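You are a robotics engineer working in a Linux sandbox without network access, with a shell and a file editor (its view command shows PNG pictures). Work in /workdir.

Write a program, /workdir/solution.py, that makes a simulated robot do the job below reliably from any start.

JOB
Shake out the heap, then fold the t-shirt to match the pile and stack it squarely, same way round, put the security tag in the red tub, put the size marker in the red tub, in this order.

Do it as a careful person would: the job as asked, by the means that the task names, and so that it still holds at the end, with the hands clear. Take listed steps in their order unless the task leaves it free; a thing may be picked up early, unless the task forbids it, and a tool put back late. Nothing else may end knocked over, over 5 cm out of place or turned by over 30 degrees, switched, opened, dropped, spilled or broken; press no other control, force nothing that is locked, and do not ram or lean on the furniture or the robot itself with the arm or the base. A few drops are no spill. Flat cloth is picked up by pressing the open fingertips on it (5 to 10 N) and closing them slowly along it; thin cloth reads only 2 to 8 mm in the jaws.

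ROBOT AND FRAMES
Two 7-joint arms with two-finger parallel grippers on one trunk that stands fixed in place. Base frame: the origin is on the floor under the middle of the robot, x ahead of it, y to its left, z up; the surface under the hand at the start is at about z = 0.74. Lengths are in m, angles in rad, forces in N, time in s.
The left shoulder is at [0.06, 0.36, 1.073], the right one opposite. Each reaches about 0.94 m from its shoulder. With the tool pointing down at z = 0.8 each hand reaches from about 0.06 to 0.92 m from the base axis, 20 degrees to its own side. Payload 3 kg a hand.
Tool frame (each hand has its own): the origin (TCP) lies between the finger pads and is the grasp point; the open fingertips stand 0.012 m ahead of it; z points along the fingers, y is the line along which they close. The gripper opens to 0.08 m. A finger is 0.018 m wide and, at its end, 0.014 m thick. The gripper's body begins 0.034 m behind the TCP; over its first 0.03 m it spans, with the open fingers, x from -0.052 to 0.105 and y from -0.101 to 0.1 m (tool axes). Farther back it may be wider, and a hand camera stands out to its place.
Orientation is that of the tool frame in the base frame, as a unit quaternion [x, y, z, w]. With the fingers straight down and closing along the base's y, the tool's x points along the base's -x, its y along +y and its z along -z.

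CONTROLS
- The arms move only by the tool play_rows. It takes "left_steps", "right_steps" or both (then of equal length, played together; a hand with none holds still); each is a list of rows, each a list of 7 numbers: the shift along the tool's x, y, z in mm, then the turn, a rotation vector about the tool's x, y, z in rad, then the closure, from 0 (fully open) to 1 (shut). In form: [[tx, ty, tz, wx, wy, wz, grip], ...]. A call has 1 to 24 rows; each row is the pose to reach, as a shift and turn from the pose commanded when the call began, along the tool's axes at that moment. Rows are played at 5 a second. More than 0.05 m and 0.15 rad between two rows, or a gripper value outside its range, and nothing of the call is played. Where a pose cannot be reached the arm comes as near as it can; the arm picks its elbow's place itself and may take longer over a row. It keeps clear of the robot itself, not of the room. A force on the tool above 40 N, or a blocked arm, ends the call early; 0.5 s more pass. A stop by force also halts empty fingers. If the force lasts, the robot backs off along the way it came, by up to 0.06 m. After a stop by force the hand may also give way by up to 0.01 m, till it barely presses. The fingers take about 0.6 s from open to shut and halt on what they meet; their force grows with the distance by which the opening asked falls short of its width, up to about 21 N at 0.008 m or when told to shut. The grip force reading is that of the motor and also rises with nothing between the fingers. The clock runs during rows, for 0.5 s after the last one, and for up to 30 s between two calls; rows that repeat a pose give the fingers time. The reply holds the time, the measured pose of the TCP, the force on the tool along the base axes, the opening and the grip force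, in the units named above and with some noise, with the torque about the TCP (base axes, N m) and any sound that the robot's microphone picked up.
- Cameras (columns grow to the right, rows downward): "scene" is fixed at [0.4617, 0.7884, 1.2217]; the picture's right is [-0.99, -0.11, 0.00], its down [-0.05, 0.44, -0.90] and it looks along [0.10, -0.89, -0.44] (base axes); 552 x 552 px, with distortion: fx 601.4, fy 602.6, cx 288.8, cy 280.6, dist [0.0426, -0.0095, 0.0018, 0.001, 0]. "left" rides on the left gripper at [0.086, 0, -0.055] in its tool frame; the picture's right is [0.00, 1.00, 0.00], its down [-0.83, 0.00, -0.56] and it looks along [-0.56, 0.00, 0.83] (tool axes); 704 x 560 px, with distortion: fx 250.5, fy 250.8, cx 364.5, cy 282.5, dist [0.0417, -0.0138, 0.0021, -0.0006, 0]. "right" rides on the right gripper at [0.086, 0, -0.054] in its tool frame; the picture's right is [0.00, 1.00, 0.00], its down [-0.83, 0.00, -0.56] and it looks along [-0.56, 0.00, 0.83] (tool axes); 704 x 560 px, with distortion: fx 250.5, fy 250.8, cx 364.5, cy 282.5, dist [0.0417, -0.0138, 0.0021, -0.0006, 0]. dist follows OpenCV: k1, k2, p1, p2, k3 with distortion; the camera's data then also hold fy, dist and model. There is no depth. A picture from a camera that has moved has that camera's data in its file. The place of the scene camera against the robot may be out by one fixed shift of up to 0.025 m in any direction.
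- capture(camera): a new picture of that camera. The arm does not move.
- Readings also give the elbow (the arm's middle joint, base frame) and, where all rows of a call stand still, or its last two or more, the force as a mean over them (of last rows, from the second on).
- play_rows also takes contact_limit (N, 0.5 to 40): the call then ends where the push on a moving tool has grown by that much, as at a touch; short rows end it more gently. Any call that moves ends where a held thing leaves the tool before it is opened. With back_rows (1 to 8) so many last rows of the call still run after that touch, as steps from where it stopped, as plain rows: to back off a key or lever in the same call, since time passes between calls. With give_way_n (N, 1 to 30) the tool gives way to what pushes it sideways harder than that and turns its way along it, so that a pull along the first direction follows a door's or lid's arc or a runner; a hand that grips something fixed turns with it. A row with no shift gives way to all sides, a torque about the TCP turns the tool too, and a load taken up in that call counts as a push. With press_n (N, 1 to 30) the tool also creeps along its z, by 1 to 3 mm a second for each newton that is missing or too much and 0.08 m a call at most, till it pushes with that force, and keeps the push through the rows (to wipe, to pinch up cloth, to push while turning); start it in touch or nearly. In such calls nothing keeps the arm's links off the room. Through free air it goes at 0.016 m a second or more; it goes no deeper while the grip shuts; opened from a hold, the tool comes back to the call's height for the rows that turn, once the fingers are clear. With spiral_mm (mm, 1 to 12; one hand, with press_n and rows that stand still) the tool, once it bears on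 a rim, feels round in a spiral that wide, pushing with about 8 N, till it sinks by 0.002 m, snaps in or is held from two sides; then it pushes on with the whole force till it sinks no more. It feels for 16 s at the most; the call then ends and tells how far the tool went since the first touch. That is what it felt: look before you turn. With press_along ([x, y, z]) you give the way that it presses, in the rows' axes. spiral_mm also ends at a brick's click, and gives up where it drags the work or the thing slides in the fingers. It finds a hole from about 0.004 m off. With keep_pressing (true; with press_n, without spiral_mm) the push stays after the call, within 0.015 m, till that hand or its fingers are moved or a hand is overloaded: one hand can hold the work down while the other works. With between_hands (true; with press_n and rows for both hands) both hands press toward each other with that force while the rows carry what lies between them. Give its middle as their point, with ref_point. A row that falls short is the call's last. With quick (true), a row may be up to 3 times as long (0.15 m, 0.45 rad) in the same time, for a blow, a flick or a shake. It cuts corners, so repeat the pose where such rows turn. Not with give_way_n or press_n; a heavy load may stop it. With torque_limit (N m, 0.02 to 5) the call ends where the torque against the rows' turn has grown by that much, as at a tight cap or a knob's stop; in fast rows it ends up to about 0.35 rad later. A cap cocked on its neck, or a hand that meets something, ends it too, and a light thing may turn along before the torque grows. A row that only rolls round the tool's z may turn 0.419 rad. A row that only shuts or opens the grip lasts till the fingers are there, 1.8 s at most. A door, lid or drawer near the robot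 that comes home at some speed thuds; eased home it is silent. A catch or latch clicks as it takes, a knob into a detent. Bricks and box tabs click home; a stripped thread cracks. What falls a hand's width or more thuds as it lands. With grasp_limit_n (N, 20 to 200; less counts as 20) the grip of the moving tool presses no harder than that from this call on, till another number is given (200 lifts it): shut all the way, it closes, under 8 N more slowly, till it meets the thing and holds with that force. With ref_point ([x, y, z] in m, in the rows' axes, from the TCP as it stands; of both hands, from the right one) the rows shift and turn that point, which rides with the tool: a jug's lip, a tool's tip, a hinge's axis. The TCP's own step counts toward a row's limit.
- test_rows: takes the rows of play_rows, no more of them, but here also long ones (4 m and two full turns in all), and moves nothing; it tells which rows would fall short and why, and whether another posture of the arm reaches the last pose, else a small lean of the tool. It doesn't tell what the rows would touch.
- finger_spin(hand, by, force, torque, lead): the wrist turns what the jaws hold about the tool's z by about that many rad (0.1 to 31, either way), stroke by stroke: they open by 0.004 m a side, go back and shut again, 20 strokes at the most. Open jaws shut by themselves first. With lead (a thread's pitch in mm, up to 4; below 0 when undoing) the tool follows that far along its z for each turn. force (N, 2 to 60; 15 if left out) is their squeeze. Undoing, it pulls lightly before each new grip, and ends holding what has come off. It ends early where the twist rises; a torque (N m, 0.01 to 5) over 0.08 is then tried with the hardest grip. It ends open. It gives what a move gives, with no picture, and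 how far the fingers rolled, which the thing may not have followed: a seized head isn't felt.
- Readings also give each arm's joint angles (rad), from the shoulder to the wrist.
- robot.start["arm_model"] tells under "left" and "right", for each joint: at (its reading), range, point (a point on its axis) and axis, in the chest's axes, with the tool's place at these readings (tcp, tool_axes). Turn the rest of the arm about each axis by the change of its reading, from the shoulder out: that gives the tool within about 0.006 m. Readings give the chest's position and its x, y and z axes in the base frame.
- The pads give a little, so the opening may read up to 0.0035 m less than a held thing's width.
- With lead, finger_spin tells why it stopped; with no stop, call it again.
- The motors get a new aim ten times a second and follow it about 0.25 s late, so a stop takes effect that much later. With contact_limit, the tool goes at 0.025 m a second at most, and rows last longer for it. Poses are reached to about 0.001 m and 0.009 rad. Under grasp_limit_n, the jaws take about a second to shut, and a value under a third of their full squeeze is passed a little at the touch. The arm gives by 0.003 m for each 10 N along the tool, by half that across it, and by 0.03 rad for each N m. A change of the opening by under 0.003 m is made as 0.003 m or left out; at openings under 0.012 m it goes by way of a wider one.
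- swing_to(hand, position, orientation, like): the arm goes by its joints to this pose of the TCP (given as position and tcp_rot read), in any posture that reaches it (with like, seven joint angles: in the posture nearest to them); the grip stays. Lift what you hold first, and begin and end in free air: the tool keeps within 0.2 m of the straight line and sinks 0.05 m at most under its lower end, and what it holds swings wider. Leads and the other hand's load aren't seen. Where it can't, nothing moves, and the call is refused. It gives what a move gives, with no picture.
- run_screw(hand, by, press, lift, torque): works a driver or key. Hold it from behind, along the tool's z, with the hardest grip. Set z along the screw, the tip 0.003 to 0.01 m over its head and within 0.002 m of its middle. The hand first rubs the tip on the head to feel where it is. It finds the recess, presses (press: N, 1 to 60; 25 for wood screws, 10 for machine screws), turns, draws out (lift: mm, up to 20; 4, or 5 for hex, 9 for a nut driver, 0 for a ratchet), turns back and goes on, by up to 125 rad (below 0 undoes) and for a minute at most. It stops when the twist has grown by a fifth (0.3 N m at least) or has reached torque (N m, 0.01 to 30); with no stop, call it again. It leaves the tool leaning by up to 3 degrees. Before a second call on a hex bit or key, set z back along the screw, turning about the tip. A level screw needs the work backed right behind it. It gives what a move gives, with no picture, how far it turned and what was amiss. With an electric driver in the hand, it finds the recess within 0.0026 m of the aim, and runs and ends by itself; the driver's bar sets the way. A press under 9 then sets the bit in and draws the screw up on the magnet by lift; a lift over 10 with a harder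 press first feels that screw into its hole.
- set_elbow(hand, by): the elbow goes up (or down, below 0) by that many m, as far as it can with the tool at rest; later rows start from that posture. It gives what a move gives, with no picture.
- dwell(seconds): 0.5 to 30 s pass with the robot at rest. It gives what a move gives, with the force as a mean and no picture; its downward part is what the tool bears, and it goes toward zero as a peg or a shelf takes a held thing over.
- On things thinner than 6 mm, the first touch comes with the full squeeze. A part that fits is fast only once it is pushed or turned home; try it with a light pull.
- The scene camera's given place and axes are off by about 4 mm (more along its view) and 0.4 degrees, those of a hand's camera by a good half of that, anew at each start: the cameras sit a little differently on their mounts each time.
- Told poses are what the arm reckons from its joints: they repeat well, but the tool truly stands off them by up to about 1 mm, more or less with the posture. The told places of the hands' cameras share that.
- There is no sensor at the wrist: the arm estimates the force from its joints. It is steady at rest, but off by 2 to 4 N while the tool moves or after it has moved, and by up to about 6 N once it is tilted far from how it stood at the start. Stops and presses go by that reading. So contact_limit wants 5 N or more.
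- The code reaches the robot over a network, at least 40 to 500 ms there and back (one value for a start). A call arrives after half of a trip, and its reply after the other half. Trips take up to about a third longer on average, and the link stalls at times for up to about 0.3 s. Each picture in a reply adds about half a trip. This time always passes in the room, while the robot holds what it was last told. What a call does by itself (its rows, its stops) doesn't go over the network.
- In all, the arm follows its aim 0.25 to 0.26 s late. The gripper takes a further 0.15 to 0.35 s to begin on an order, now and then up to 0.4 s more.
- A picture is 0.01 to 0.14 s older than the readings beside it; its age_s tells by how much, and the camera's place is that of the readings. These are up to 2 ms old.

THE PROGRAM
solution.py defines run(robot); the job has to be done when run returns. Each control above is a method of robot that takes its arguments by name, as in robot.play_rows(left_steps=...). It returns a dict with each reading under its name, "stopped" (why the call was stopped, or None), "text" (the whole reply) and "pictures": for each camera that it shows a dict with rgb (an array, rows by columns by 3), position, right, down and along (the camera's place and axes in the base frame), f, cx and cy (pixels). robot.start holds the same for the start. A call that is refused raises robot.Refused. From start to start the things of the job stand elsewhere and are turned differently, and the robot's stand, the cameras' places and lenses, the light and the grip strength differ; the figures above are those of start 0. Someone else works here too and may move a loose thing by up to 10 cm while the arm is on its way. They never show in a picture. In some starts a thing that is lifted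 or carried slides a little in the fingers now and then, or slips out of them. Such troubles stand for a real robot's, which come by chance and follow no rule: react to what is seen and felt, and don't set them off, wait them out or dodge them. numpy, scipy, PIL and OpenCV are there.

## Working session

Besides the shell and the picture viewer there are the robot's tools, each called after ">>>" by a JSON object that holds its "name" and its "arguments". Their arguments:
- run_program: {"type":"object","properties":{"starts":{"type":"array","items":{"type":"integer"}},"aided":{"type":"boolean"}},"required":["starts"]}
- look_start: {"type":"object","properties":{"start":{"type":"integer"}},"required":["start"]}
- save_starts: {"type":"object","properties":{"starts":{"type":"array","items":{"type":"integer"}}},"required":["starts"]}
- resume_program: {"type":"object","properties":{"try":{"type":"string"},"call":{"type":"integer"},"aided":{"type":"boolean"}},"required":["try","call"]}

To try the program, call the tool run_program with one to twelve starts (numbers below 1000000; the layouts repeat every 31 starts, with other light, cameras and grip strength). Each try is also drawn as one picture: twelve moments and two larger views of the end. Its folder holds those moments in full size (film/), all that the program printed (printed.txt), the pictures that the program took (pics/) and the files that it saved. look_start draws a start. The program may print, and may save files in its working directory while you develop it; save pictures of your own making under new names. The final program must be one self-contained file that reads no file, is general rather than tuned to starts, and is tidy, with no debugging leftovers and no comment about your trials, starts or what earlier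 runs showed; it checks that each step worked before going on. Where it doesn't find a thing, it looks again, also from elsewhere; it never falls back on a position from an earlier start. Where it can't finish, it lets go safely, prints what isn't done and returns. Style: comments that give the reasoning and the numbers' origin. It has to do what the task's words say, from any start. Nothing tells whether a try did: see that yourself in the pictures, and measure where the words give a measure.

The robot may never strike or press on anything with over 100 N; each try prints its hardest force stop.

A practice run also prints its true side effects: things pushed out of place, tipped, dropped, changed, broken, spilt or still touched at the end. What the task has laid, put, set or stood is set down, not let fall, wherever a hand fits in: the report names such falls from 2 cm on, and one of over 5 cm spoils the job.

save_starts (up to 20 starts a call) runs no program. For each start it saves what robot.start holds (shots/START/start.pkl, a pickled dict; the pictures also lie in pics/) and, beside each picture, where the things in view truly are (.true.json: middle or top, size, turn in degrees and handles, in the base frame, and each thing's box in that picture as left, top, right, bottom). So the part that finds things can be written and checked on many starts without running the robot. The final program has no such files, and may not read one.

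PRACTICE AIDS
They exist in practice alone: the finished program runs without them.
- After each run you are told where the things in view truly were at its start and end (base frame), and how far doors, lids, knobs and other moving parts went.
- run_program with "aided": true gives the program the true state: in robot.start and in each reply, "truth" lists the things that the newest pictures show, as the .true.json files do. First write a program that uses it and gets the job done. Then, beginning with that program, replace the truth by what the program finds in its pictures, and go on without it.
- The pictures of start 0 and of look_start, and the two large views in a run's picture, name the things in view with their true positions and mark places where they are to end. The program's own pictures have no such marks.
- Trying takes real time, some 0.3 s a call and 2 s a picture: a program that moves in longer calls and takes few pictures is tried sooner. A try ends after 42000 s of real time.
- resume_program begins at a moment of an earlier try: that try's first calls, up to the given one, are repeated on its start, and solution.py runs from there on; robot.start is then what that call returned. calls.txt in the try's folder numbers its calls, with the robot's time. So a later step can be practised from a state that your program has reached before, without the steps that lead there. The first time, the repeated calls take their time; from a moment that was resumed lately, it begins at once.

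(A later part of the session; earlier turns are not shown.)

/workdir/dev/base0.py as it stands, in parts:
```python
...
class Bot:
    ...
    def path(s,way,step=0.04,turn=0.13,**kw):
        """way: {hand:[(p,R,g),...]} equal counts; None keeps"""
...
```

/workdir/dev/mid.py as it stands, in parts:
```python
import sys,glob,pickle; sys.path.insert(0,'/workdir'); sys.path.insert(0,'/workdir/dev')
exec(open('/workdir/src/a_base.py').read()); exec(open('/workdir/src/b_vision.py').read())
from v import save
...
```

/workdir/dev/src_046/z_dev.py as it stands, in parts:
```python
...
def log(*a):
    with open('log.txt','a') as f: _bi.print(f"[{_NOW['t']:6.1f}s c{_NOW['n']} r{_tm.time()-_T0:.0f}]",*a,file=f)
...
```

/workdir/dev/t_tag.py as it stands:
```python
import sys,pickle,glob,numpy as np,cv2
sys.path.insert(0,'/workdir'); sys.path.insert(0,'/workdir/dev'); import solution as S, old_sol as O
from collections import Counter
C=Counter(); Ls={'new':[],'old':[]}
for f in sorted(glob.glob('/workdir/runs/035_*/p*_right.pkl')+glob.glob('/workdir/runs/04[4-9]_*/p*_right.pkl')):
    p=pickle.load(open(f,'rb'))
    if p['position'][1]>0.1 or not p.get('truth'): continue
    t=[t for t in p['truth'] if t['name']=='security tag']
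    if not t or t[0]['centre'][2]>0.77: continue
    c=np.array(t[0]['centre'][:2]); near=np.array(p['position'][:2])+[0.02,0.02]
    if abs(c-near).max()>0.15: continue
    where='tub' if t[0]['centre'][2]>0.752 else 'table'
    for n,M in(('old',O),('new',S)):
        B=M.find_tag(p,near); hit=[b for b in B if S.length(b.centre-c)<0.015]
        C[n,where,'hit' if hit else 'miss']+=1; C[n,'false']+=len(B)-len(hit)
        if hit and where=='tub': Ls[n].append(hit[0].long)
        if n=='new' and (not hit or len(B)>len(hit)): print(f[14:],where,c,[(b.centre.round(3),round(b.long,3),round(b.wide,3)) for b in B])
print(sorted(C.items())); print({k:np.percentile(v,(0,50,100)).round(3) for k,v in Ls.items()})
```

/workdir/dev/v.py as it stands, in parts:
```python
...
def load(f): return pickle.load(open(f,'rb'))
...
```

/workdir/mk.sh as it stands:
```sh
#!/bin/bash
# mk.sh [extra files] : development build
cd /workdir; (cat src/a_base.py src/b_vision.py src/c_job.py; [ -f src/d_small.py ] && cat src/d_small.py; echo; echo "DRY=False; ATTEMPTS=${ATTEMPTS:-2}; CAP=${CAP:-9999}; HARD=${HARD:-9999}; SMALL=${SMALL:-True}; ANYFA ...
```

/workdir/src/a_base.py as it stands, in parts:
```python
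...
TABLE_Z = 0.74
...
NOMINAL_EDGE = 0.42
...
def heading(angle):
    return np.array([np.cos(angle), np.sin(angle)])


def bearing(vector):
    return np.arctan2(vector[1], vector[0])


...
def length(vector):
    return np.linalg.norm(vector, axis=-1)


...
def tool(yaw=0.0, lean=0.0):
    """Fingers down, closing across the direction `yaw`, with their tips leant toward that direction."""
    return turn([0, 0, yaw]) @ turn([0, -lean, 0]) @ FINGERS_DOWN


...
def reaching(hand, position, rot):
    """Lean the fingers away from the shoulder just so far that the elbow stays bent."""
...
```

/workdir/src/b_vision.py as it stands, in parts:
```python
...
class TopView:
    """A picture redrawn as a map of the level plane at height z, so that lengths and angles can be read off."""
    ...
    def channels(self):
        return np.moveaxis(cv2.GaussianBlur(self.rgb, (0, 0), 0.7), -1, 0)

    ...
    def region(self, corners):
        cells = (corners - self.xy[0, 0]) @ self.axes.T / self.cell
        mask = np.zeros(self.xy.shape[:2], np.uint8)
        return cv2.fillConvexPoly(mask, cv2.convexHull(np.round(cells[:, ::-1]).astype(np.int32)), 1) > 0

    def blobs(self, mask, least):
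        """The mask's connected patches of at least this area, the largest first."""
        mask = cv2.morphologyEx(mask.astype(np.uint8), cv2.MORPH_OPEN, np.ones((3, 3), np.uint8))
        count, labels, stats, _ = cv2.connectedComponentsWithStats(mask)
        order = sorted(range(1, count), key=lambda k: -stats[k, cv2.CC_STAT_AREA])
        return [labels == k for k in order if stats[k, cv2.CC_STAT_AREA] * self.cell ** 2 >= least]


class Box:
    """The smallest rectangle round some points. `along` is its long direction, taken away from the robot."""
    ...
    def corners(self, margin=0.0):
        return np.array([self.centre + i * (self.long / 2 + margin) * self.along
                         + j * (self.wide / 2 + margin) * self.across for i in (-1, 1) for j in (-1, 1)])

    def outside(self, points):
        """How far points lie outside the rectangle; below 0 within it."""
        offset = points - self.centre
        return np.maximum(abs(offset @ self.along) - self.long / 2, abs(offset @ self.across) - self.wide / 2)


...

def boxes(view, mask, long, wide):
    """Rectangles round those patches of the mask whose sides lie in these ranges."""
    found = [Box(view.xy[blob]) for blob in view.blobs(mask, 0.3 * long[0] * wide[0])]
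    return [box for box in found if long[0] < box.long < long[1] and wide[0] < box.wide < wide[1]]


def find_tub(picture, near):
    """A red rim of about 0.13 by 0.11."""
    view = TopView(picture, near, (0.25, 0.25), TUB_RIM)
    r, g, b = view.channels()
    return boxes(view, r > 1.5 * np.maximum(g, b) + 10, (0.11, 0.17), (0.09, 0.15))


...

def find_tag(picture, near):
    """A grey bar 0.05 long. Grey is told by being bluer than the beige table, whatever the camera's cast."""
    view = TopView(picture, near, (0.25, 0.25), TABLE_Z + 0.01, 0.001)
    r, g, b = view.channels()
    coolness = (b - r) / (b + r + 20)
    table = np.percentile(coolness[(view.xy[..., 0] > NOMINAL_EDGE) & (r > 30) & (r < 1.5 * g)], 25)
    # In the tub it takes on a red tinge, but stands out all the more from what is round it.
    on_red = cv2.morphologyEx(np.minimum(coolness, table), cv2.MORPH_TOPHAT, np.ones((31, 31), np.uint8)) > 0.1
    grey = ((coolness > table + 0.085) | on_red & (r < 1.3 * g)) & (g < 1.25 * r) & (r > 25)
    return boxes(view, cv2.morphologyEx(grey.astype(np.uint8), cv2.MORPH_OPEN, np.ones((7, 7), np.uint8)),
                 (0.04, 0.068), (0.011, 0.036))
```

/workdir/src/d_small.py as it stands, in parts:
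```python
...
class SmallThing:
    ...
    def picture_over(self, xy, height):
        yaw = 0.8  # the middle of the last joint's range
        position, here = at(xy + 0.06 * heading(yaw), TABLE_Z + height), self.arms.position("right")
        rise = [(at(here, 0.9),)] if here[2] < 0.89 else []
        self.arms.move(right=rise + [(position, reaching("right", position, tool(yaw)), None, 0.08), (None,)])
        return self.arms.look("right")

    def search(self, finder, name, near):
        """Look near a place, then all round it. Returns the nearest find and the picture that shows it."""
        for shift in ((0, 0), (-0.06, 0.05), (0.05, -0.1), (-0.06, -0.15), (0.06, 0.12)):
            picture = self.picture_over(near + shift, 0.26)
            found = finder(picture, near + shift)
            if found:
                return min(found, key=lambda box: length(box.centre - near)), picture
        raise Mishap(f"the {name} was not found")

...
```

View /workdir/dev/o.png

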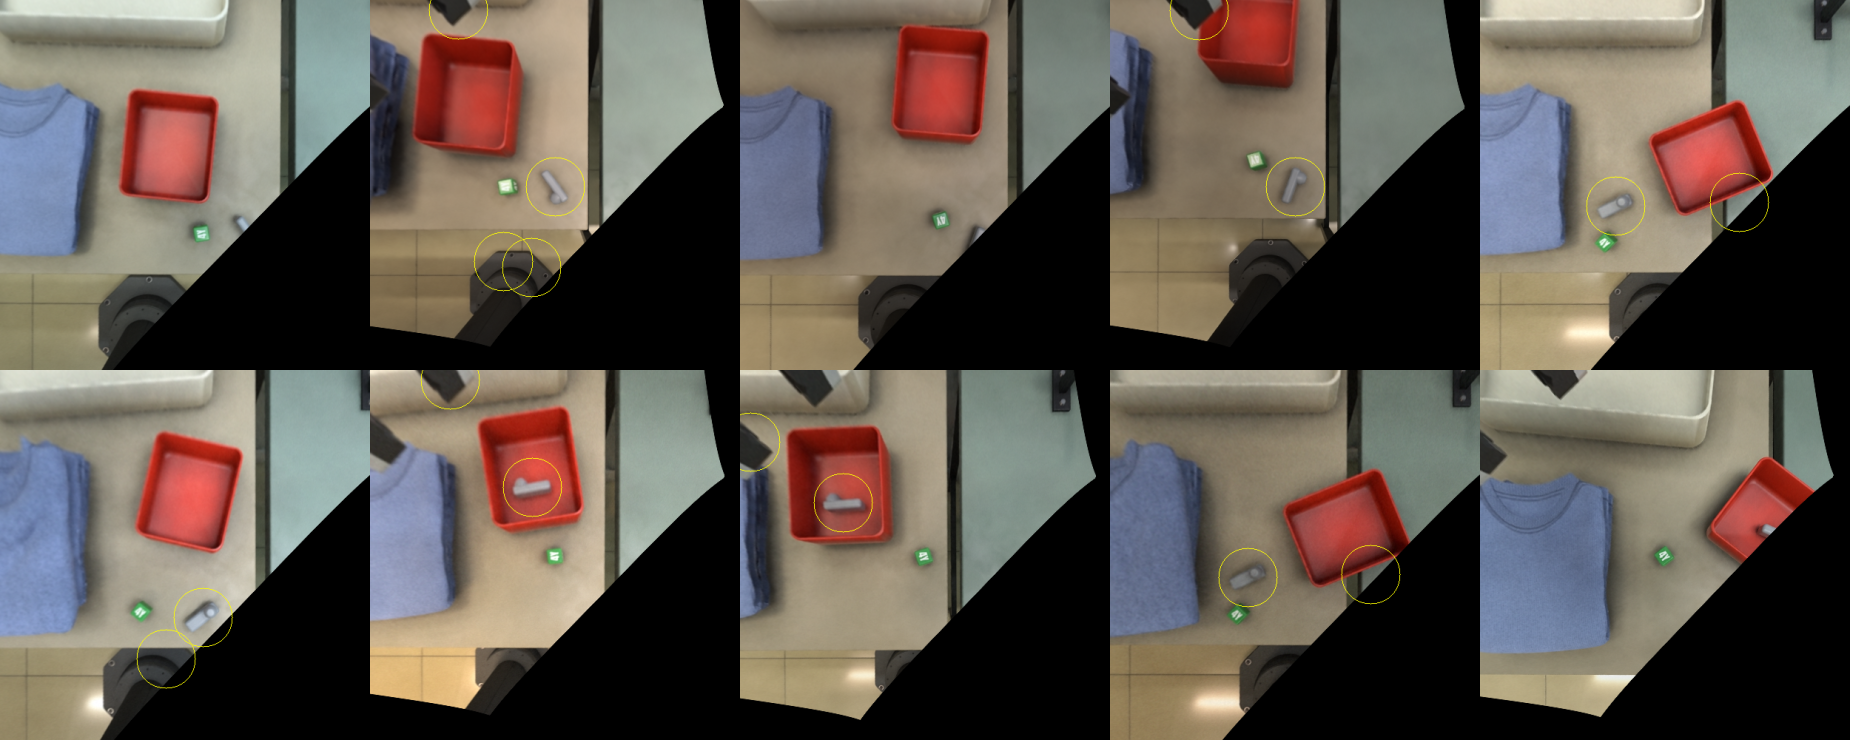

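```bash
cd /workdir && python3 - <<'E'
import sys,pickle,glob,numpy as np,cv2
sys.path.insert(0,'/workdir'); import solution as S
T=[];F=[]
for f in sorted(glob.glob('/workdir/runs/035_*/p*_right.pkl')+glob.glob('/workdir/runs/04[4-9]_*/p*_right.pkl')):
    p=pickle.load(open(f,'rb'))
    if p['position'][1]>0.1 or not p.get('truth'): continue
    t=[t for t in p['truth'] if t['name']=='security tag']
    if not t or t[0]['centre'][2]>0.77: continue
    c=np.array(t[0]['centre'][:2]); near=np.array(p['position'][:2])+[0.02,0.02]
    v=S.TopView(p,near,(0.25,0.25),0.75,0.001); r,g,b=v.channels(); m=(v.xy[...,0]>0.42)&(r>30)&(r<1.5*g)
    for B in S.find_tag(p,near):
        k=np.median(g[v.region(B.corners(-0.003))])/np.median(g[m])
        (T if S.length(B.centre-c)<0.015 else F).append(round(float(k),2))
print(np.percentile(T,(0,2,10,50,100)),sorted(F))
E
```

```text
[0.84   0.8928 0.93   1.05   1.33  ] [0.2, 0.28, 0.28, 0.29, 0.29, 0.29, 0.29, 0.32, 0.32, 0.34, 0.35, 0.35, 0.36, 0.36, 0.37, 0.37, 0.37, 0.38, 0.4, 0.44, 0.44, 0.86, 0.86, 0.87, 0.87, 0.87, 0.88, 0.88, 0.88, 0.88, 0.88, 1.1]
```

```bash
cd /workdir && python3 - <<'E'
p='/workdir/src/b_vision.py'; s=open(p).read()
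a=s.index('def boxes('); b=s.index('def find_tub')
s=s[:a]+'''def boxes(view, mask, long, wide):
    """Rectangles round those patches of the mask that are wholly in the picture and have sides in these ranges."""
    border = cv2.dilate((~view.seen).astype(np.uint8), np.ones((9, 9), np.uint8)) > 0
    found = [Box(view.xy[blob]) for blob in view.blobs(mask, 0.3 * long[0] * wide[0]) if not border[blob].any()]
    return [box for box in found if long[0] < box.long < long[1] and wide[0] < box.wide < wide[1]]


'''+s[b:]
a=s.index('def find_tag(')
s=s[:a]+'''def find_tag(picture, near):
    """A grey bar 0.05 long. Grey is told by being bluer than the beige table, whatever the camera's cast.

    The tag is as bright as the table; the robot's own grey parts are less than half as bright.
    """
    view = TopView(picture, near, (0.25, 0.25), TABLE_Z + 0.01, 0.001)
    r, g, b = view.channels()
    coolness = (b - r) / (b + r + 20)
    mostly_table = (view.xy[..., 0] > NOMINAL_EDGE) & (r > 30) & (r < 1.5 * g)
    beige = np.percentile(coolness[mostly_table], 25)
    # In the tub the tag takes on a red tinge, but stands out all the more from what is round it.
    on_red = cv2.morphologyEx(np.minimum(coolness, beige), cv2.MORPH_TOPHAT, np.ones((31, 31), np.uint8)) > 0.1
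    grey = (coolness > beige + 0.085) | on_red & (r < 1.3 * g)
    grey &= (g < 1.15 * np.maximum(r, b)) & (g > 0.55 * np.median(g[mostly_table]))
    return boxes(view, cv2.morphologyEx(grey.astype(np.uint8), cv2.MORPH_OPEN, np.ones((7, 7), np.uint8)),
                 (0.036, 0.068), (0.009, 0.036))
'''
open(p,'w').write(s)
p='/workdir/src/d_small.py'; s=open(p).read()
s=s.replace('''        yaw = 0.8  # the middle of the last joint's range
''','''        yaw = 0.8  # the middle of the last joint's range; leant back, the camera sees more below it
''').replace('reaching("right", position, tool(yaw)), None, 0.08), (None,)])','reaching("right", position, tool(yaw, -0.2)), None, 0.08), (None,)])').replace('xy + 0.06 * heading(yaw)','xy + 0.07 * heading(yaw)')
open(p,'w').write(s)
E
./mk.sh; cat >> dev/t_tag.py <<'E'
for f in sorted(glob.glob('/workdir/runs/04[6-9]_*/log.txt')+glob.glob('/workdir/runs/035_*/log.txt')):
    for l in open(f):
        w=l.split('] ',1)[-1].split()
        if l[0]!='[': continue
        if w[0]=='picture': n=int(w[1])
        if w[:2]==['pick','security']:
            p=pickle.load(open(f.replace('log.txt',f'p{n:02d}_right.pkl'),'rb')); c=np.array([t for t in p['truth'] if t['name']=='security tag'][0]['centre'][:2])
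            print(f[14:26],*[f"{((b.centre-c)*1000).round()} {b.long*1000:.0f}x{b.wide*1000:.0f} {np.degrees(S.bearing(b.along)):.0f} {2500*(b.centre-b.centroid)@b.along:.0f} |" for M in(O,S) for b in M.find_tag(p,c) if S.length(b.centre-c)<0.02])
E
python3 dev/t_tag.py
```

```text
035_start22/p18_right.pkl tub [ 0.612 -0.147] []
035_start23/p10_right.pkl table [ 0.529 -0.294] []
035_start23/p11_right.pkl table [ 0.529 -0.294] []
035_start23/p12_right.pkl table [ 0.529 -0.294] []
035_start23/p13_right.pkl table [ 0.529 -0.294] []
035_start23/p14_right.pkl table [ 0.529 -0.294] [(array([ 0.713, -0.064]), 0.042, 0.032), (array([ 0.534, -0.301]), 0.048, 0.023), (array([ 0.632, -0.056]), 0.039, 0.012)]
035_start27/p10_right.pkl table [ 0.518 -0.095] []
035_start27/p11_right.pkl table [ 0.518 -0.095] []
046_start147/p59_right.pkl table [ 0.529 -0.294] []
046_start147/p60_right.pkl table [ 0.529 -0.294] []
046_start147/p61_right.pkl table [ 0.529 -0.294] []
046_start147/p62_right.pkl table [ 0.529 -0.294] []
046_start152/p27_right.pkl table [ 0.517 -0.164] [(array([ 0.518, -0.172]), 0.048, 0.022), (array([ 0.762, -0.079]), 0.05, 0.011)]
046_start154/p41_right.pkl table [ 0.465 -0.202] []
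046_start154/p42_right.pkl table [ 0.465 -0.202] []
046_start154/p44_right.pkl table [ 0.465 -0.202] []
046_start157/p47_right.pkl tub [ 0.612 -0.199] [(array([ 0.615, -0.2  ]), 0.053, 0.017), (array([ 0.724, -0.258]), 0.044, 0.011)]
047_start154/p11_right.pkl table [ 0.465 -0.202] []
047_start154/p12_right.pkl table [ 0.465 -0.202] []
047_start154/p14_right.pkl table [ 0.465 -0.202] []
047_start23/p12_right.pkl table [ 0.529 -0.294] []
047_start23/p13_right.pkl table [ 0.529 -0.294] []
047_start23/p15_right.pkl table [ 0.529 -0.294] []
047_start23/p16_right.pkl table [ 0.529 -0.294] [(array([ 0.713, -0.064]), 0.042, 0.034), (array([ 0.534, -0.301]), 0.048, 0.023)]
047_start27/p12_right.pkl table [ 0.518 -0.095] []
047_start27/p13_right.pkl table [ 0.518 -0.095] []
047_start9/p21_right.pkl tub [ 0.626 -0.007] [(array([ 0.625, -0.009]), 0.048, 0.02), (array([0.878, 0.21 ]), 0.04, 0.014)]
[(('new', 'false'), 6), (('new', 'table', 'hit'), 52), (('new', 'table', 'miss'), 21), (('new', 'tub', 'hit'), 149), (('new', 'tub', 'miss'), 1), (('old', 'false'), 32), (('old', 'table', 'hit'), 58), (('old', 'table', 'miss'), 15), (('old', 'tub', 'hit'), 138), (('old', 'tub', 'miss'), 12)]
{'new': array([0.042, 0.048, 0.053]), 'old': array([0.041, 0.044, 0.048])}
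035_start13/ [ 1. -3.] 48x21 -0 8 | [ 1. -3.] 48x21 -0 8 |
035_start22/ [ 5. -2.] 47x22 -77 -8 | [ 5. -2.] 47x22 -77 -8 |
035_start23/ [ 5. -7.] 48x23 19 8 | [ 5. -7.] 48x23 19 8 |
035_start25/ [ 0. -3.] 49x21 -6 7 | [ 0. -3.] 49x21 -6 7 |
035_start27/ [ 3. -2.] 48x21 88 7 | [ 3. -2.] 48x21 88 7 |
035_start4/l [2. 1.] 47x17 -62 0 | [2. 1.] 47x17 -62 0 |
046_start147 [ 3. -4.] 48x22 20 8 | [ 3. -4.] 48x22 20 8 |
046_start152 [ 1. -9.] 48x23 10 9 | [ 1. -9.] 48x23 10 9 |
046_start154 [-2. -2.] 49x22 -21 -7 | [-2. -2.] 49x22 -21 -7 |
046_start156 [ 2. -5.] 46x20 3 8 | [ 2. -5.] 46x20 3 8 |
046_start157 [ 3. -1.] 48x17 -52 0 | [ 3. -1.] 48x17 -52 0 |
046_start159 [ 0. -6.] 48x18 -63 -0 | [ 0. -6.] 48x18 -63 -0 |
046_start174 [ 5. -7.] 47x22 21 8 | [ 5. -7.] 47x22 21 8 |
047_start13/ [ 1. -3.] 48x21 -0 8 | [ 1. -3.] 48x21 -0 8 |
047_start14/ [ 2. -2.] 47x18 90 -6 | [ 2. -2.] 47x18 90 -6 |
047_start154 [-2. -2.] 49x22 -20 -7 | [-2. -2.] 49x22 -20 -7 |
047_start2/l [ 2. -4.] 49x17 -52 -0 | [ 2. -4.] 49x17 -52 -0 |
047_start23/ [ 5. -7.] 48x23 18 8 | [ 5. -7.] 48x23 18 8 |
047_start27/ [ 3. -1.] 48x21 90 9 | [ 3. -1.] 48x21 90 9 |
047_start4/l [2. 1.] 47x17 -63 -0 | [2. 1.] 47x17 -63 -0 |
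047_start9/l [ 0. -2.] 50x22 -27 7 | [ 0. -2.] 50x22 -27 7 |
```

```bash
cd /workdir && python3 - <<'E'
p='/workdir/src/b_vision.py'; s=open(p).read()
s=s.replace('(0.036, 0.068), (0.009, 0.036))','(0.041, 0.064), (0.014, 0.031))')
open(p,'w').write(s)
p='/workdir/src/d_small.py'; s=open(p).read()
s=s.replace('''            found = finder(picture, near + shift)
''','''            found = [box for box in finder(picture, near + shift) if self.table.pile.outside(box.centre) > 0]
''')
open(p,'w').write(s)
E
ATTEMPTS=1 CAP=150 HARD=430 ./mk.sh; python3 dev/t_tag.py | grep "'new', 'false'"; python3 -c "print([(s,s%31) for s in (180,181,183,185,187,189,190,191,192,195,197,199)])"
```

```text
[(('new', 'false'), 0), (('new', 'table', 'hit'), 52), (('new', 'table', 'miss'), 21), (('new', 'tub', 'hit'), 149), (('new', 'tub', 'miss'), 1), (('old', 'false'), 32), (('old', 'table', 'hit'), 58), (('old', 'table', 'miss'), 15), (('old', 'tub', 'hit'), 138), (('old', 'tub', 'miss'), 12)]
[(180, 25), (181, 26), (183, 28), (185, 30), (187, 1), (189, 3), (190, 4), (191, 5), (192, 6), (195, 9), (197, 11), (199, 13)]
```

>>> {"name": "run_program", "arguments": {"starts": [180,181,183,185,187,189,190,191,192,195,197,199], "aided": true}}

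```text
start 180: the program ran to its end; ended at 362 s after 166 calls; force stops 0; side effects: none; picture: runs/048_start180/film.png
truly, at the start (base frame, m): blue t-shirt middle [0.668, 0.393, 0.77], its own corners (two of the hem, then the upper outer ends) [[0.598, 0.385, 0.742], [0.653, 0.391, 0.741], [0.705, 0.291, 0.741], [0.609, 0.468, 0.741]], the middle of its top edge [0.755, 0.366, 0.744], 20% lying open; security tag middle [0.478, -0.032, 0.749], turned 176.0 degrees; red tub top [0.639, -0.142, 0.743], turned -66.0 degrees; size marker middle [0.518, -0.125, 0.75], turned 57.0 degrees; folded blue t-shirt middle [0.578, 0.12, 0.771], turned -88.0 degrees; folded blue t-shirt middle [0.588, 0.125, 0.75], turned -91.0 degrees; rim block pack middle [0.545, -0.499, 0.802], turned -85.0 degrees; red tub middle [0.639, -0.142, 0.762], turned -66.0 degrees; lint sheet pack middle [0.615, -0.499, 0.807], turned -86.0 degrees; display hook middle [0.735, -0.44, 0.807], turned -90.0 degrees; lint sheet pack middle [0.545, -0.582, 0.807], turned -85.0 degrees; rim block pack middle [0.615, -0.582, 0.802], turned -94.0 degrees; display hook middle [0.735, -0.5, 0.807], turned -90.0 degrees; clothes basket middle [0.878, 0.012, 0.765], turned -87.0 degrees; display hook middle [0.735, -0.56, 0.807], turned -90.0 degrees
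truly, at the end (base frame, m): blue t-shirt middle [0.568, 0.118, 0.796], its own corners (two of the hem, then the upper outer ends) [[0.655, 0.154, 0.8], [0.65, 0.076, 0.799], [0.576, 0.127, 0.797], [0.607, 0.158, 0.782]], the middle of its top edge [0.682, 0.133, 0.785], 26% lying open; security tag middle [0.632, -0.125, 0.753], turned -157.0 degrees; red tub top [0.639, -0.142, 0.743], turned -66.0 degrees; size marker middle [0.634, -0.161, 0.754], turned 22.0 degrees; rim block pack middle [0.545, -0.499, 0.802], turned -85.0 degrees; lint sheet pack middle [0.615, -0.499, 0.807], turned -86.0 degrees; red tub middle [0.639, -0.142, 0.762], turned -66.0 degrees; lint sheet pack middle [0.545, -0.582, 0.807], turned -85.0 degrees; rim block pack middle [0.615, -0.582, 0.802], turned -94.0 degrees; display hook middle [0.735, -0.44, 0.807], turned -90.0 degrees; folded blue t-shirt middle [0.578, 0.12, 0.771], turned -88.0 degrees

start 181: the program ran to its end; ended at 328 s after 154 calls; force stops 0; side effects: none; picture: runs/048_start181/film.png
truly, at the start (base frame, m): blue t-shirt middle [0.668, 0.393, 0.77], its own corners (two of the hem, then the upper outer ends) [[0.598, 0.385, 0.742], [0.653, 0.391, 0.741], [0.705, 0.291, 0.741], [0.609, 0.468, 0.741]], the middle of its top edge [0.755, 0.366, 0.744], 20% lying open; security tag middle [0.52, -0.115, 0.749], turned 163.0 degrees; red tub top [0.647, -0.145, 0.743], turned -93.0 degrees; size marker middle [0.513, -0.182, 0.75], turned -146.0 degrees; folded blue t-shirt middle [0.58, 0.041, 0.771], turned -89.0 degrees; folded blue t-shirt middle [0.59, 0.045, 0.75], turned -91.0 degrees; rim block pack middle [0.545, -0.499, 0.802], turned -85.0 degrees; lint sheet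 pack middle [0.615, -0.499, 0.807], turned -86.0 degrees; red tub middle [0.647, -0.145, 0.762], turned -93.0 degrees; lint sheet pack middle [0.545, -0.582, 0.807], turned -85.0 degrees; rim block pack middle [0.615, -0.582, 0.802], turned -94.0 degrees
truly, at the end (base frame, m): blue t-shirt middle [0.574, 0.048, 0.793], its own corners (two of the hem, then the upper outer ends) [[0.646, 0.102, 0.785], [0.659, 0.004, 0.784], [0.596, 0.079, 0.789], [0.603, 0.046, 0.783]], the middle of its top edge [0.69, 0.045, 0.783], 30% lying open; security tag middle [0.65, -0.172, 0.753], turned 168.0 degrees; red tub top [0.647, -0.145, 0.743], turned -93.0 degrees; size marker middle [0.636, -0.125, 0.754], turned 177.0 degrees; rim block pack middle [0.545, -0.499, 0.802], turned -85.0 degrees; lint sheet pack middle [0.615, -0.499, 0.807], turned -86.0 degrees; red tub middle [0.647, -0.145, 0.762], turned -93.0 degrees; lint sheet pack middle [0.545, -0.582, 0.807], turned -85.0 degrees; rim block pack middle [0.615, -0.582, 0.802], turned -94.0 degrees; display hook middle [0.735, -0.44, 0.807], turned -90.0 degrees; folded blue t-shirt middle [0.58, 0.041, 0.771], turned -89.0 degrees

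start 183: the program ran to its end; ended at 310 s after 151 calls; force stops 0; side effects: none; picture: runs/048_start183/film.png
truly, at the start (base frame, m): blue t-shirt middle [0.668, 0.393, 0.77], its own corners (two of the hem, then the upper outer ends) [[0.598, 0.385, 0.742], [0.653, 0.391, 0.741], [0.705, 0.291, 0.741], [0.609, 0.468, 0.741]], the middle of its top edge [0.755, 0.366, 0.744], 20% lying open; security tag middle [0.517, -0.164, 0.749], turned -152.0 degrees; red tub top [0.659, -0.13, 0.743], turned -79.0 degrees; size marker middle [0.602, -0.228, 0.75], turned -113.0 degrees; rim block pack middle [0.545, -0.499, 0.802], turned -85.0 degrees; lint sheet pack middle [0.615, -0.499, 0.807], turned -86.0 degrees; folded blue t-shirt middle [0.577, 0.066, 0.771], turned -87.0 degrees; display hook middle [0.735, -0.44, 0.807], turned -90.0 degrees; lint sheet pack middle [0.545, -0.582, 0.807], turned -85.0 degrees; rim block pack middle [0.615, -0.582, 0.802], turned -94.0 degrees; folded blue t-shirt middle [0.589, 0.072, 0.75], turned -89.0 degrees; display hook middle [0.735, -0.5, 0.807], turned -90.0 degrees; display hook middle [0.735, -0.56, 0.807], turned -90.0 degrees; red tub middle [0.659, -0.13, 0.762], turned -79.0 degrees
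truly, at the end (base frame, m): blue t-shirt middle [0.569, 0.066, 0.795], its own corners (two of the hem, then the upper outer ends) [[0.655, 0.053, 0.783], [0.664, 0.029, 0.797], [0.587, 0.107, 0.796], [0.577, 0.141, 0.782]], the middle of its top edge [0.685, 0.076, 0.783], 26% lying open; security tag middle [0.643, -0.145, 0.753], turned -80.0 degrees; red tub top [0.659, -0.13, 0.743], turned -79.0 degrees; size marker middle [0.686, -0.128, 0.754], turned 12.0 degrees; rim block pack middle [0.545, -0.499, 0.802], turned -85.0 degrees; lint sheet pack middle [0.615, -0.499, 0.807], turned -86.0 degrees; red tub middle [0.659, -0.13, 0.762], turned -79.0 degrees; lint sheet pack middle [0.545, -0.582, 0.807], turned -85.0 degrees; rim block pack middle [0.615, -0.582, 0.802], turned -94.0 degrees; display hook middle [0.735, -0.44, 0.807], turned -90.0 degrees

start 185: the program ran to its end; ended at 301 s after 151 calls; force stops 0; side effects: none; picture: runs/048_start185/film.png
truly, at the start (base frame, m): blue t-shirt middle [0.668, 0.393, 0.77], its own corners (two of the hem, then the upper outer ends) [[0.598, 0.385, 0.742], [0.653, 0.391, 0.741], [0.705, 0.291, 0.741], [0.609, 0.468, 0.741]], the middle of its top edge [0.755, 0.366, 0.744], 20% lying open; security tag middle [0.465, -0.202, 0.749], turned -20.0 degrees; red tub top [0.672, -0.149, 0.743], turned -95.0 degrees; size marker middle [0.5, -0.15, 0.75], turned 107.0 degrees; folded blue t-shirt middle [0.563, 0.09, 0.771], turned -88.0 degrees; folded blue t-shirt middle [0.573, 0.095, 0.75], turned -91.0 degrees; rim block pack middle [0.545, -0.499, 0.802], turned -85.0 degrees; lint sheet pack middle [0.615, -0.499, 0.807], turned -86.0 degrees; lint sheet pack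 middle [0.545, -0.582, 0.807], turned -85.0 degrees
truly, at the end (base frame, m): blue t-shirt middle [0.564, 0.092, 0.795], its own corners (two of the hem, then the upper outer ends) [[0.675, 0.132, 0.782], [0.638, 0.065, 0.799], [0.563, 0.135, 0.805], [0.596, 0.086, 0.788]], the middle of its top edge [0.677, 0.082, 0.78], 27% lying open; security tag middle [0.666, -0.153, 0.753], turned -5.0 degrees; red tub top [0.672, -0.149, 0.743], turned -95.0 degrees; size marker middle [0.687, -0.132, 0.754], turned 85.0 degrees; rim block pack middle [0.545, -0.499, 0.802], turned -85.0 degrees; lint sheet pack middle [0.615, -0.499, 0.807], turned -86.0 degrees; red tub middle [0.672, -0.149, 0.762], turned -95.0 degrees; lint sheet pack middle [0.545, -0.582, 0.807], turned -85.0 degrees; rim block pack middle [0.615, -0.582, 0.802], turned -94.0 degrees; display hook middle [0.735, -0.44, 0.807], turned -90.0 degrees

start 187: the program ran to its end; ended at 315 s after 162 calls; force stops 0; side effects: none; picture: runs/048_start187/film.png
truly, at the start (base frame, m): blue t-shirt middle [0.668, 0.393, 0.77], its own corners (two of the hem, then the upper outer ends) [[0.598, 0.385, 0.742], [0.653, 0.391, 0.741], [0.705, 0.291, 0.741], [0.609, 0.468, 0.741]], the middle of its top edge [0.755, 0.366, 0.744], 20% lying open; security tag middle [0.482, -0.1, 0.749], turned -159.0 degrees; red tub top [0.653, -0.163, 0.743], turned -90.0 degrees; size marker middle [0.545, -0.14, 0.75], turned 71.0 degrees; folded blue t-shirt middle [0.571, 0.076, 0.771], turned -96.0 degrees; folded blue t-shirt middle [0.581, 0.074, 0.75], turned -98.0 degrees; rim block pack middle [0.545, -0.499, 0.802], turned -85.0 degrees; lint sheet pack middle [0.615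, -0.499, 0.807], turned -86.0 degrees; lint sheet pack middle [0.545, -0.582, 0.807], turned -85.0 degrees; red tub middle [0.653, -0.163, 0.762], turned -90.0 degrees; rim block pack middle [0.615, -0.582, 0.802], turned -94.0 degrees; display hook middle [0.735, -0.44, 0.807], turned -90.0 degrees
truly, at the end (base frame, m): blue t-shirt middle [0.574, 0.08, 0.794], its own corners (two of the hem, then the upper outer ends) [[0.646, 0.093, 0.783], [0.627, 0.032, 0.792], [0.593, 0.062, 0.788], [0.604, 0.077, 0.783]], the middle of its top edge [0.685, 0.079, 0.782], 30% lying open; security tag middle [0.652, -0.175, 0.753], turned -164.0 degrees; red tub top [0.653, -0.163, 0.743], turned -90.0 degrees; size marker middle [0.64, -0.145, 0.754], turned -1.0 degrees; rim block pack middle [0.545, -0.499, 0.802], turned -85.0 degrees; lint sheet pack middle [0.615, -0.499, 0.807], turned -86.0 degrees; red tub middle [0.653, -0.163, 0.762], turned -90.0 degrees; lint sheet pack middle [0.545, -0.582, 0.807], turned -85.0 degrees; rim block pack middle [0.615, -0.582, 0.802], turned -94.0 degrees; display hook middle [0.735, -0.44, 0.807], turned -90.0 degrees
Not done as asked: the shirt does not lie squarely on the pile.

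start 189: the program ran to its end; ended at 432 s after 202 calls; force stops 0; side effects: tee sizer is still touched; picture: runs/048_start189/film.png
truly, at the start (base frame, m): blue t-shirt middle [0.668, 0.493, 0.77], its own corners (two of the hem, then the upper outer ends) [[0.598, 0.485, 0.742], [0.653, 0.491, 0.741], [0.705, 0.391, 0.741], [0.609, 0.568, 0.741]], the middle of its top edge [0.755, 0.466, 0.744], 20% lying open; security tag middle [0.533, -0.047, 0.749], turned 75.0 degrees; red tub top [0.65, -0.057, 0.743], turned -85.0 degrees; size marker middle [0.549, -0.12, 0.75], turned -116.0 degrees; display hook middle [0.735, -0.34, 0.807], turned -90.0 degrees; lint sheet pack middle [0.615, -0.399, 0.807], turned -86.0 degrees; display hook middle [0.735, -0.4, 0.807], turned -90.0 degrees; rim block pack middle [0.545, -0.399, 0.802], turned -85.0 degrees; folded blue t-shirt middle [0.576, 0.174, 0.771], turned -79.0 degrees; display hook middle [0.735, -0.46, 0.807], turned -90.0 degrees; folded blue t-shirt middle [0.587, 0.186, 0.75], turned -82.0 degrees; red tub middle [0.65, -0.057, 0.762], turned -85.0 degrees; rim block pack middle [0.615, -0.482, 0.802], turned -94.0 degrees; lint sheet pack middle [0.545, -0.482, 0.807], turned -85.0 degrees; clothes basket middle [0.882, 0.107, 0.765], turned -87.0 degrees
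truly, at the end (base frame, m): blue t-shirt middle [0.566, 0.177, 0.795], its own corners (two of the hem, then the upper outer ends) [[0.631, 0.218, 0.784], [0.638, 0.138, 0.789], [0.588, 0.201, 0.798], [0.615, 0.185, 0.785]], the middle of its top edge [0.674, 0.208, 0.784], 28% lying open; security tag middle [0.646, -0.063, 0.753], turned 5.0 degrees; red tub top [0.651, -0.057, 0.743], turned -85.0 degrees; size marker middle [0.549, -0.121, 0.797], turned -117.0 degrees; red tub middle [0.651, -0.057, 0.762], turned -85.0 degrees; rim block pack middle [0.545, -0.399, 0.802], turned -85.0 degrees; lint sheet pack middle [0.615, -0.399, 0.807], turned -86.0 degrees; folded blue t-shirt middle [0.576, 0.174, 0.771], turned -79.0 degrees; folded blue t-shirt middle [0.587, 0.186, 0.75], turned -82.0 degrees; display hook middle [0.735, -0.34, 0.807], turned -90.0 degrees; display hook middle [0.735, -0.4, 0.807], turned -90.0 degrees; lint sheet pack middle [0.545, -0.482, 0.807], turned -85.0 degrees; rim block pack middle [0.615, -0.482, 0.802], turned -94.0 degrees; clothes basket middle [0.882, 0.107, 0.765], turned -87.0 degrees; display hook middle [0.735, -0.46, 0.807], turned -90.0 degrees
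EXC .py", line 201, in call
    reply = getattr(self.robot, control)(**arguments)
  File "solution.py", line 1536, in call
    if _NOW['t']>HARD: raise RuntimeError('hard cap')
                       ^^^^^^^^^^^^^^^^^^^^^^^^^^^^^^
RuntimeError: hard cap

start 190: the program ran to its end; ended at 310 s after 159 calls; force stops 0; side effects: none; picture: runs/048_start190/film.png
truly, at the start (base frame, m): blue t-shirt middle [0.669, 0.493, 0.77], its own corners (two of the hem, then the upper outer ends) [[0.598, 0.485, 0.742], [0.653, 0.491, 0.741], [0.705, 0.391, 0.741], [0.609, 0.568, 0.741]], the middle of its top edge [0.756, 0.466, 0.744], 20% lying open; security tag middle [0.517, -0.007, 0.751], turned -64.0 degrees; red tub top [0.577, -0.137, 0.743], turned -158.0 degrees; size marker middle [0.467, 0.004, 0.75], turned -133.0 degrees; lint sheet pack middle [0.615, -0.399, 0.807], turned -86.0 degrees; rim block pack middle [0.545, -0.399, 0.802], turned -85.0 degrees; display hook middle [0.735, -0.34, 0.807], turned -90.0 degrees; folded blue t-shirt middle [0.567, 0.143, 0.771], turned -88.0 degrees; lint sheet pack middle [0.545, -0.482, 0.807], turned -86.0 degrees; display hook middle [0.735, -0.4, 0.807], turned -90.0 degrees; rim block pack middle [0.615, -0.482, 0.802], turned -94.0 degrees; folded blue t-shirt middle [0.577, 0.148, 0.75], turned -90.0 degrees; red tub middle [0.577, -0.137, 0.762], turned -158.0 degrees; display hook middle [0.735, -0.46, 0.807], turned -90.0 degrees
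truly, at the end (base frame, m): blue t-shirt middle [0.566, 0.154, 0.794], its own corners (two of the hem, then the upper outer ends) [[0.668, 0.179, 0.787], [0.635, 0.11, 0.788], [0.588, 0.18, 0.795], [0.608, 0.143, 0.784]], the middle of its top edge [0.676, 0.152, 0.783], 27% lying open; security tag middle [0.571, -0.123, 0.755], turned 111.0 degrees; red tub top [0.577, -0.137, 0.743], turned -158.0 degrees; size marker middle [0.589, -0.16, 0.754], turned 109.0 degrees; rim block pack middle [0.545, -0.399, 0.802], turned -85.0 degrees; lint sheet pack middle [0.615, -0.399, 0.807], turned -86.0 degrees; lint sheet pack middle [0.545, -0.482, 0.807], turned -86.0 degrees; red tub middle [0.577, -0.137, 0.762], turned -158.0 degrees; rim block pack middle [0.615, -0.482, 0.802], turned -94.0 degrees; display hook middle [0.735, -0.34, 0.807], turned -90.0 degrees; display hook middle [0.735, -0.4, 0.807], turned -90.0 degrees; folded blue t-shirt middle [0.567, 0.143, 0.771], turned -88.0 degrees; display hook middle [0.735, -0.46, 0.807], turned -90.0 degrees; folded blue t-shirt middle [0.577, 0.148, 0.75], turned -90.0 degrees

start 191: the program ran to its end; ended at 330 s after 162 calls; force stops 0; side effects: none; picture: runs/048_start191/film.png
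truly, at the start (base frame, m): blue t-shirt middle [0.669, 0.393, 0.77], its own corners (two of the hem, then the upper outer ends) [[0.598, 0.385, 0.742], [0.653, 0.391, 0.741], [0.705, 0.291, 0.741], [0.609, 0.468, 0.741]], the middle of its top edge [0.756, 0.366, 0.744], 20% lying open; security tag middle [0.492, -0.201, 0.749], turned 15.0 degrees; red tub top [0.634, -0.145, 0.743], turned -100.0 degrees; size marker middle [0.466, -0.094, 0.75], turned 159.0 degrees; folded blue t-shirt middle [0.583, 0.071, 0.771], turned -95.0 degrees; folded blue t-shirt middle [0.593, 0.069, 0.75], turned -97.0 degrees; rim block pack middle [0.545, -0.499, 0.802], turned -85.0 degrees; lint sheet pack middle [0.615, -0.499, 0.807], turned -86.0 degrees; lint sheet pack middle [0.545, -0.582, 0.807], turned -86.0 degrees; rim block pack middle [0.615, -0.582, 0.802], turned -94.0 degrees; display hook middle [0.735, -0.44, 0.807], turned -90.0 degrees; display hook middle [0.735, -0.5, 0.807], turned -90.0 degrees; red tub middle [0.634, -0.145, 0.762], turned -100.0 degrees; display hook middle [0.735, -0.56, 0.807], turned -90.0 degrees; clothes basket middle [0.877, -0.038, 0.765], turned -86.0 degrees
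truly, at the end (base frame, m): blue t-shirt middle [0.559, 0.071, 0.796], its own corners (two of the hem, then the upper outer ends) [[0.641, 0.066, 0.786], [0.63, 0.035, 0.788], [0.559, 0.111, 0.802], [0.589, 0.096, 0.783]], the middle of its top edge [0.667, 0.073, 0.784], 26% lying open; security tag middle [0.628, -0.136, 0.753], turned 77.0 degrees; red tub top [0.634, -0.145, 0.743], turned -100.0 degrees; size marker middle [0.661, -0.152, 0.754], turned -100.0 degrees; rim block pack middle [0.545, -0.499, 0.802], turned -85.0 degrees; red tub middle [0.634, -0.145, 0.762], turned -100.0 degrees; lint sheet pack middle [0.615, -0.499, 0.807], turned -86.0 degrees; lint sheet pack middle [0.545, -0.582, 0.807], turned -86.0 degrees; rim block pack middle [0.615, -0.582, 0.802], turned -94.0 degrees; display hook middle [0.735, -0.44, 0.807], turned -90.0 degrees

start 192: the program ran to its end; ended at 298 s after 155 calls; force stops 0; side effects: none; picture: runs/048_start192/film.png
truly, at the start (base frame, m): blue t-shirt middle [0.668, 0.393, 0.77], its own corners (two of the hem, then the upper outer ends) [[0.598, 0.385, 0.742], [0.653, 0.391, 0.741], [0.705, 0.291, 0.741], [0.609, 0.468, 0.741]], the middle of its top edge [0.755, 0.366, 0.744], 20% lying open; security tag middle [0.549, -0.163, 0.749], turned -23.0 degrees; red tub top [0.67, -0.162, 0.743], turned -91.0 degrees; size marker middle [0.485, -0.132, 0.75], turned -147.0 degrees; folded blue t-shirt middle [0.582, 0.057, 0.771], turned -89.0 degrees; folded blue t-shirt middle [0.592, 0.061, 0.75], turned -91.0 degrees; rim block pack middle [0.545, -0.499, 0.802], turned -85.0 degrees; lint sheet pack middle [0.615, -0.499, 0.807], turned -86.0 degrees; lint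 sheet pack middle [0.545, -0.582, 0.807], turned -85.0 degrees; rim block pack middle [0.615, -0.582, 0.802], turned -94.0 degrees; display hook middle [0.735, -0.44, 0.807], turned -90.0 degrees; display hook middle [0.735, -0.5, 0.807], turned -90.0 degrees; red tub middle [0.67, -0.162, 0.762], turned -91.0 degrees; display hook middle [0.735, -0.56, 0.807], turned -90.0 degrees
truly, at the end (base frame, m): blue t-shirt middle [0.565, 0.056, 0.796], its own corners (two of the hem, then the upper outer ends) [[0.663, 0.092, 0.783], [0.656, 0.011, 0.797], [0.594, 0.097, 0.805], [0.594, 0.1, 0.783]], the middle of its top edge [0.662, 0.077, 0.79], 26% lying open; security tag middle [0.655, -0.157, 0.753], turned -179.0 degrees; red tub top [0.67, -0.162, 0.743], turned -91.0 degrees; size marker middle [0.695, -0.161, 0.754], turned -179.0 degrees; rim block pack middle [0.545, -0.499, 0.802], turned -85.0 degrees; lint sheet pack middle [0.615, -0.499, 0.807], turned -86.0 degrees; red tub middle [0.67, -0.162, 0.762], turned -91.0 degrees; lint sheet pack middle [0.545, -0.582, 0.807], turned -85.0 degrees; rim block pack middle [0.615, -0.582, 0.802], turned -94.0 degrees; display hook middle [0.735, -0.44, 0.807], turned -90.0 degrees

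start 195: the program ran to its end; ended at 339 s after 157 calls; force stops 0; side effects: none; picture: runs/048_start195/film.png
truly, at the start (base frame, m): blue t-shirt middle [0.668, 0.493, 0.77], its own corners (two of the hem, then the upper outer ends) [[0.598, 0.485, 0.742], [0.653, 0.491, 0.741], [0.705, 0.391, 0.741], [0.609, 0.568, 0.741]], the middle of its top edge [0.755, 0.466, 0.744], 20% lying open; security tag middle [0.509, -0.033, 0.749], turned 153.0 degrees; red tub top [0.636, -0.013, 0.743], turned -88.0 degrees; size marker middle [0.552, -0.113, 0.75], turned -162.0 degrees; folded blue t-shirt middle [0.578, 0.187, 0.771], turned -84.0 degrees; folded blue t-shirt middle [0.59, 0.195, 0.75], turned -87.0 degrees; display hook middle [0.735, -0.34, 0.807], turned -90.0 degrees; red tub middle [0.636, -0.013, 0.762], turned -88.0 degrees; clothes basket middle [0.877, 0.115, 0.765], turned -91.0 degrees; lint sheet pack middle [0.615, -0.399, 0.807], turned -86.0 degrees; rim block pack middle [0.545, -0.399, 0.802], turned -85.0 degrees; display hook middle [0.735, -0.4, 0.807], turned -90.0 degrees; display hook middle [0.735, -0.46, 0.807], turned -90.0 degrees; rim block pack middle [0.615, -0.482, 0.802], turned -94.0 degrees; lint sheet pack middle [0.545, -0.482, 0.807], turned -85.0 degrees
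truly, at the end (base frame, m): blue t-shirt middle [0.57, 0.189, 0.795], its own corners (two of the hem, then the upper outer ends) [[0.652, 0.218, 0.786], [0.656, 0.153, 0.797], [0.593, 0.224, 0.799], [0.604, 0.224, 0.782]], the middle of its top edge [0.678, 0.196, 0.783], 26% lying open; security tag middle [0.627, -0.004, 0.753], turned 93.0 degrees; red tub top [0.636, -0.013, 0.743], turned -88.0 degrees; size marker middle [0.665, -0.011, 0.754], turned 92.0 degrees; rim block pack middle [0.545, -0.399, 0.802], turned -85.0 degrees; lint sheet pack middle [0.615, -0.399, 0.807], turned -86.0 degrees; lint sheet pack middle [0.545, -0.482, 0.807], turned -85.0 degrees; rim block pack middle [0.615, -0.482, 0.802], turned -94.0 degrees; display hook middle [0.735, -0.34, 0.807], turned -90.0 degrees; folded blue t-shirt middle [0.579, 0.186, 0.771], turned -85.0 degrees; display hook middle [0.735, -0.4, 0.807], turned -90.0 degrees; folded blue t-shirt middle [0.591, 0.193, 0.75], turned -88.0 degrees; red tub middle [0.636, -0.013, 0.762], turned -88.0 degrees; display hook middle [0.735, -0.46, 0.807], turned -90.0 degrees

start 197: the program ran to its end; ended at 326 s after 153 calls; force stops 0; side effects: none; picture: runs/048_start197/film.png
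truly, at the start (base frame, m): blue t-shirt middle [0.668, 0.393, 0.77], its own corners (two of the hem, then the upper outer ends) [[0.598, 0.385, 0.742], [0.653, 0.391, 0.741], [0.705, 0.291, 0.741], [0.609, 0.468, 0.741]], the middle of its top edge [0.755, 0.366, 0.744], 20% lying open; security tag middle [0.519, -0.183, 0.749], turned 98.0 degrees; red tub top [0.652, -0.127, 0.743], turned -102.0 degrees; size marker middle [0.54, -0.104, 0.75], turned 45.0 degrees; folded blue t-shirt middle [0.579, 0.122, 0.771], turned -82.0 degrees; folded blue t-shirt middle [0.59, 0.132, 0.75], turned -85.0 degrees; rim block pack middle [0.545, -0.499, 0.802], turned -85.0 degrees; lint sheet pack middle [0.615, -0.499, 0.807], turned -86.0 degrees; red tub middle [0.652, -0.127, 0.762], turned -102.0 degrees; lint sheet pack middle [0.545, -0.582, 0.807], turned -85.0 degrees; display hook middle [0.735, -0.44, 0.807], turned -90.0 degrees; rim block pack middle [0.615, -0.582, 0.802], turned -94.0 degrees; clothes basket middle [0.885, -0.009, 0.765], turned -95.0 degrees; display hook middle [0.735, -0.5, 0.807], turned -90.0 degrees
truly, at the end (base frame, m): blue t-shirt middle [0.579, 0.127, 0.795], its own corners (two of the hem, then the upper outer ends) [[0.649, 0.144, 0.783], [0.655, 0.098, 0.786], [0.577, 0.177, 0.795], [0.606, 0.124, 0.785]], the middle of its top edge [0.682, 0.143, 0.783], 27% lying open; security tag middle [0.644, -0.132, 0.753], turned -13.0 degrees; red tub top [0.652, -0.127, 0.743], turned -102.0 degrees; size marker middle [0.667, -0.112, 0.754], turned -12.0 degrees; rim block pack middle [0.545, -0.499, 0.802], turned -85.0 degrees; lint sheet pack middle [0.615, -0.499, 0.807], turned -86.0 degrees; red tub middle [0.652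, -0.127, 0.762], turned -102.0 degrees; lint sheet pack middle [0.545, -0.582, 0.807], turned -85.0 degrees; rim block pack middle [0.615, -0.582, 0.802], turned -94.0 degrees; display hook middle [0.735, -0.44, 0.807], turned -90.0 degrees; folded blue t-shirt middle [0.579, 0.122, 0.771], turned -82.0 degrees

start 199: the program ran to its end; ended at 322 s after 167 calls; force stops 0; side effects: none; picture: runs/048_start199/film.png
truly, at the start (base frame, m): blue t-shirt middle [0.669, 0.293, 0.77], its own corners (two of the hem, then the upper outer ends) [[0.598, 0.285, 0.742], [0.653, 0.291, 0.741], [0.705, 0.191, 0.741], [0.609, 0.368, 0.741]], the middle of its top edge [0.756, 0.266, 0.744], 20% lying open; security tag middle [0.596, -0.207, 0.749], turned -172.0 degrees; red tub top [0.626, -0.322, 0.743], turned 93.0 degrees; size marker middle [0.482, -0.253, 0.75], turned -22.0 degrees; rim block pack middle [0.545, -0.599, 0.802], turned -85.0 degrees; red tub middle [0.626, -0.322, 0.762], turned 93.0 degrees; lint sheet pack middle [0.615, -0.599, 0.807], turned -86.0 degrees; folded blue t-shirt middle [0.583, -0.065, 0.771], turned -84.0 degrees; lint sheet pack middle [0.545, -0.682, 0.807], turned -86.0 degrees; folded blue t-shirt middle [0.594, -0.057, 0.75], turned -87.0 degrees; rim block pack middle [0.615, -0.682, 0.802], turned -94.0 degrees; display hook middle [0.735, -0.54, 0.807], turned -90.0 degrees; display hook middle [0.735, -0.6, 0.807], turned -90.0 degrees; display hook middle [0.735, -0.66, 0.807], turned -90.0 degrees
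truly, at the end (base frame, m): blue t-shirt middle [0.577, -0.066, 0.796], its own corners (two of the hem, then the upper outer ends) [[0.652, -0.034, 0.783], [0.655, -0.098, 0.798], [0.594, -0.02, 0.8], [0.589, -0.002, 0.782]], the middle of its top edge [0.687, -0.051, 0.787], 25% lying open; security tag middle [0.625, -0.312, 0.753], turned -169.0 degrees; red tub top [0.626, -0.322, 0.743], turned 93.0 degrees; size marker middle [0.613, -0.342, 0.754], turned 3.0 degrees; red tub middle [0.626, -0.322, 0.762], turned 93.0 degrees; folded blue t-shirt middle [0.583, -0.065, 0.771], turned -84.0 degrees; folded blue t-shirt middle [0.594, -0.057, 0.75], turned -87.0 degrees; rim block pack middle [0.545, -0.599, 0.802], turned -85.0 degrees; lint sheet pack middle [0.615, -0.599, 0.807], turned -86.0 degrees
```

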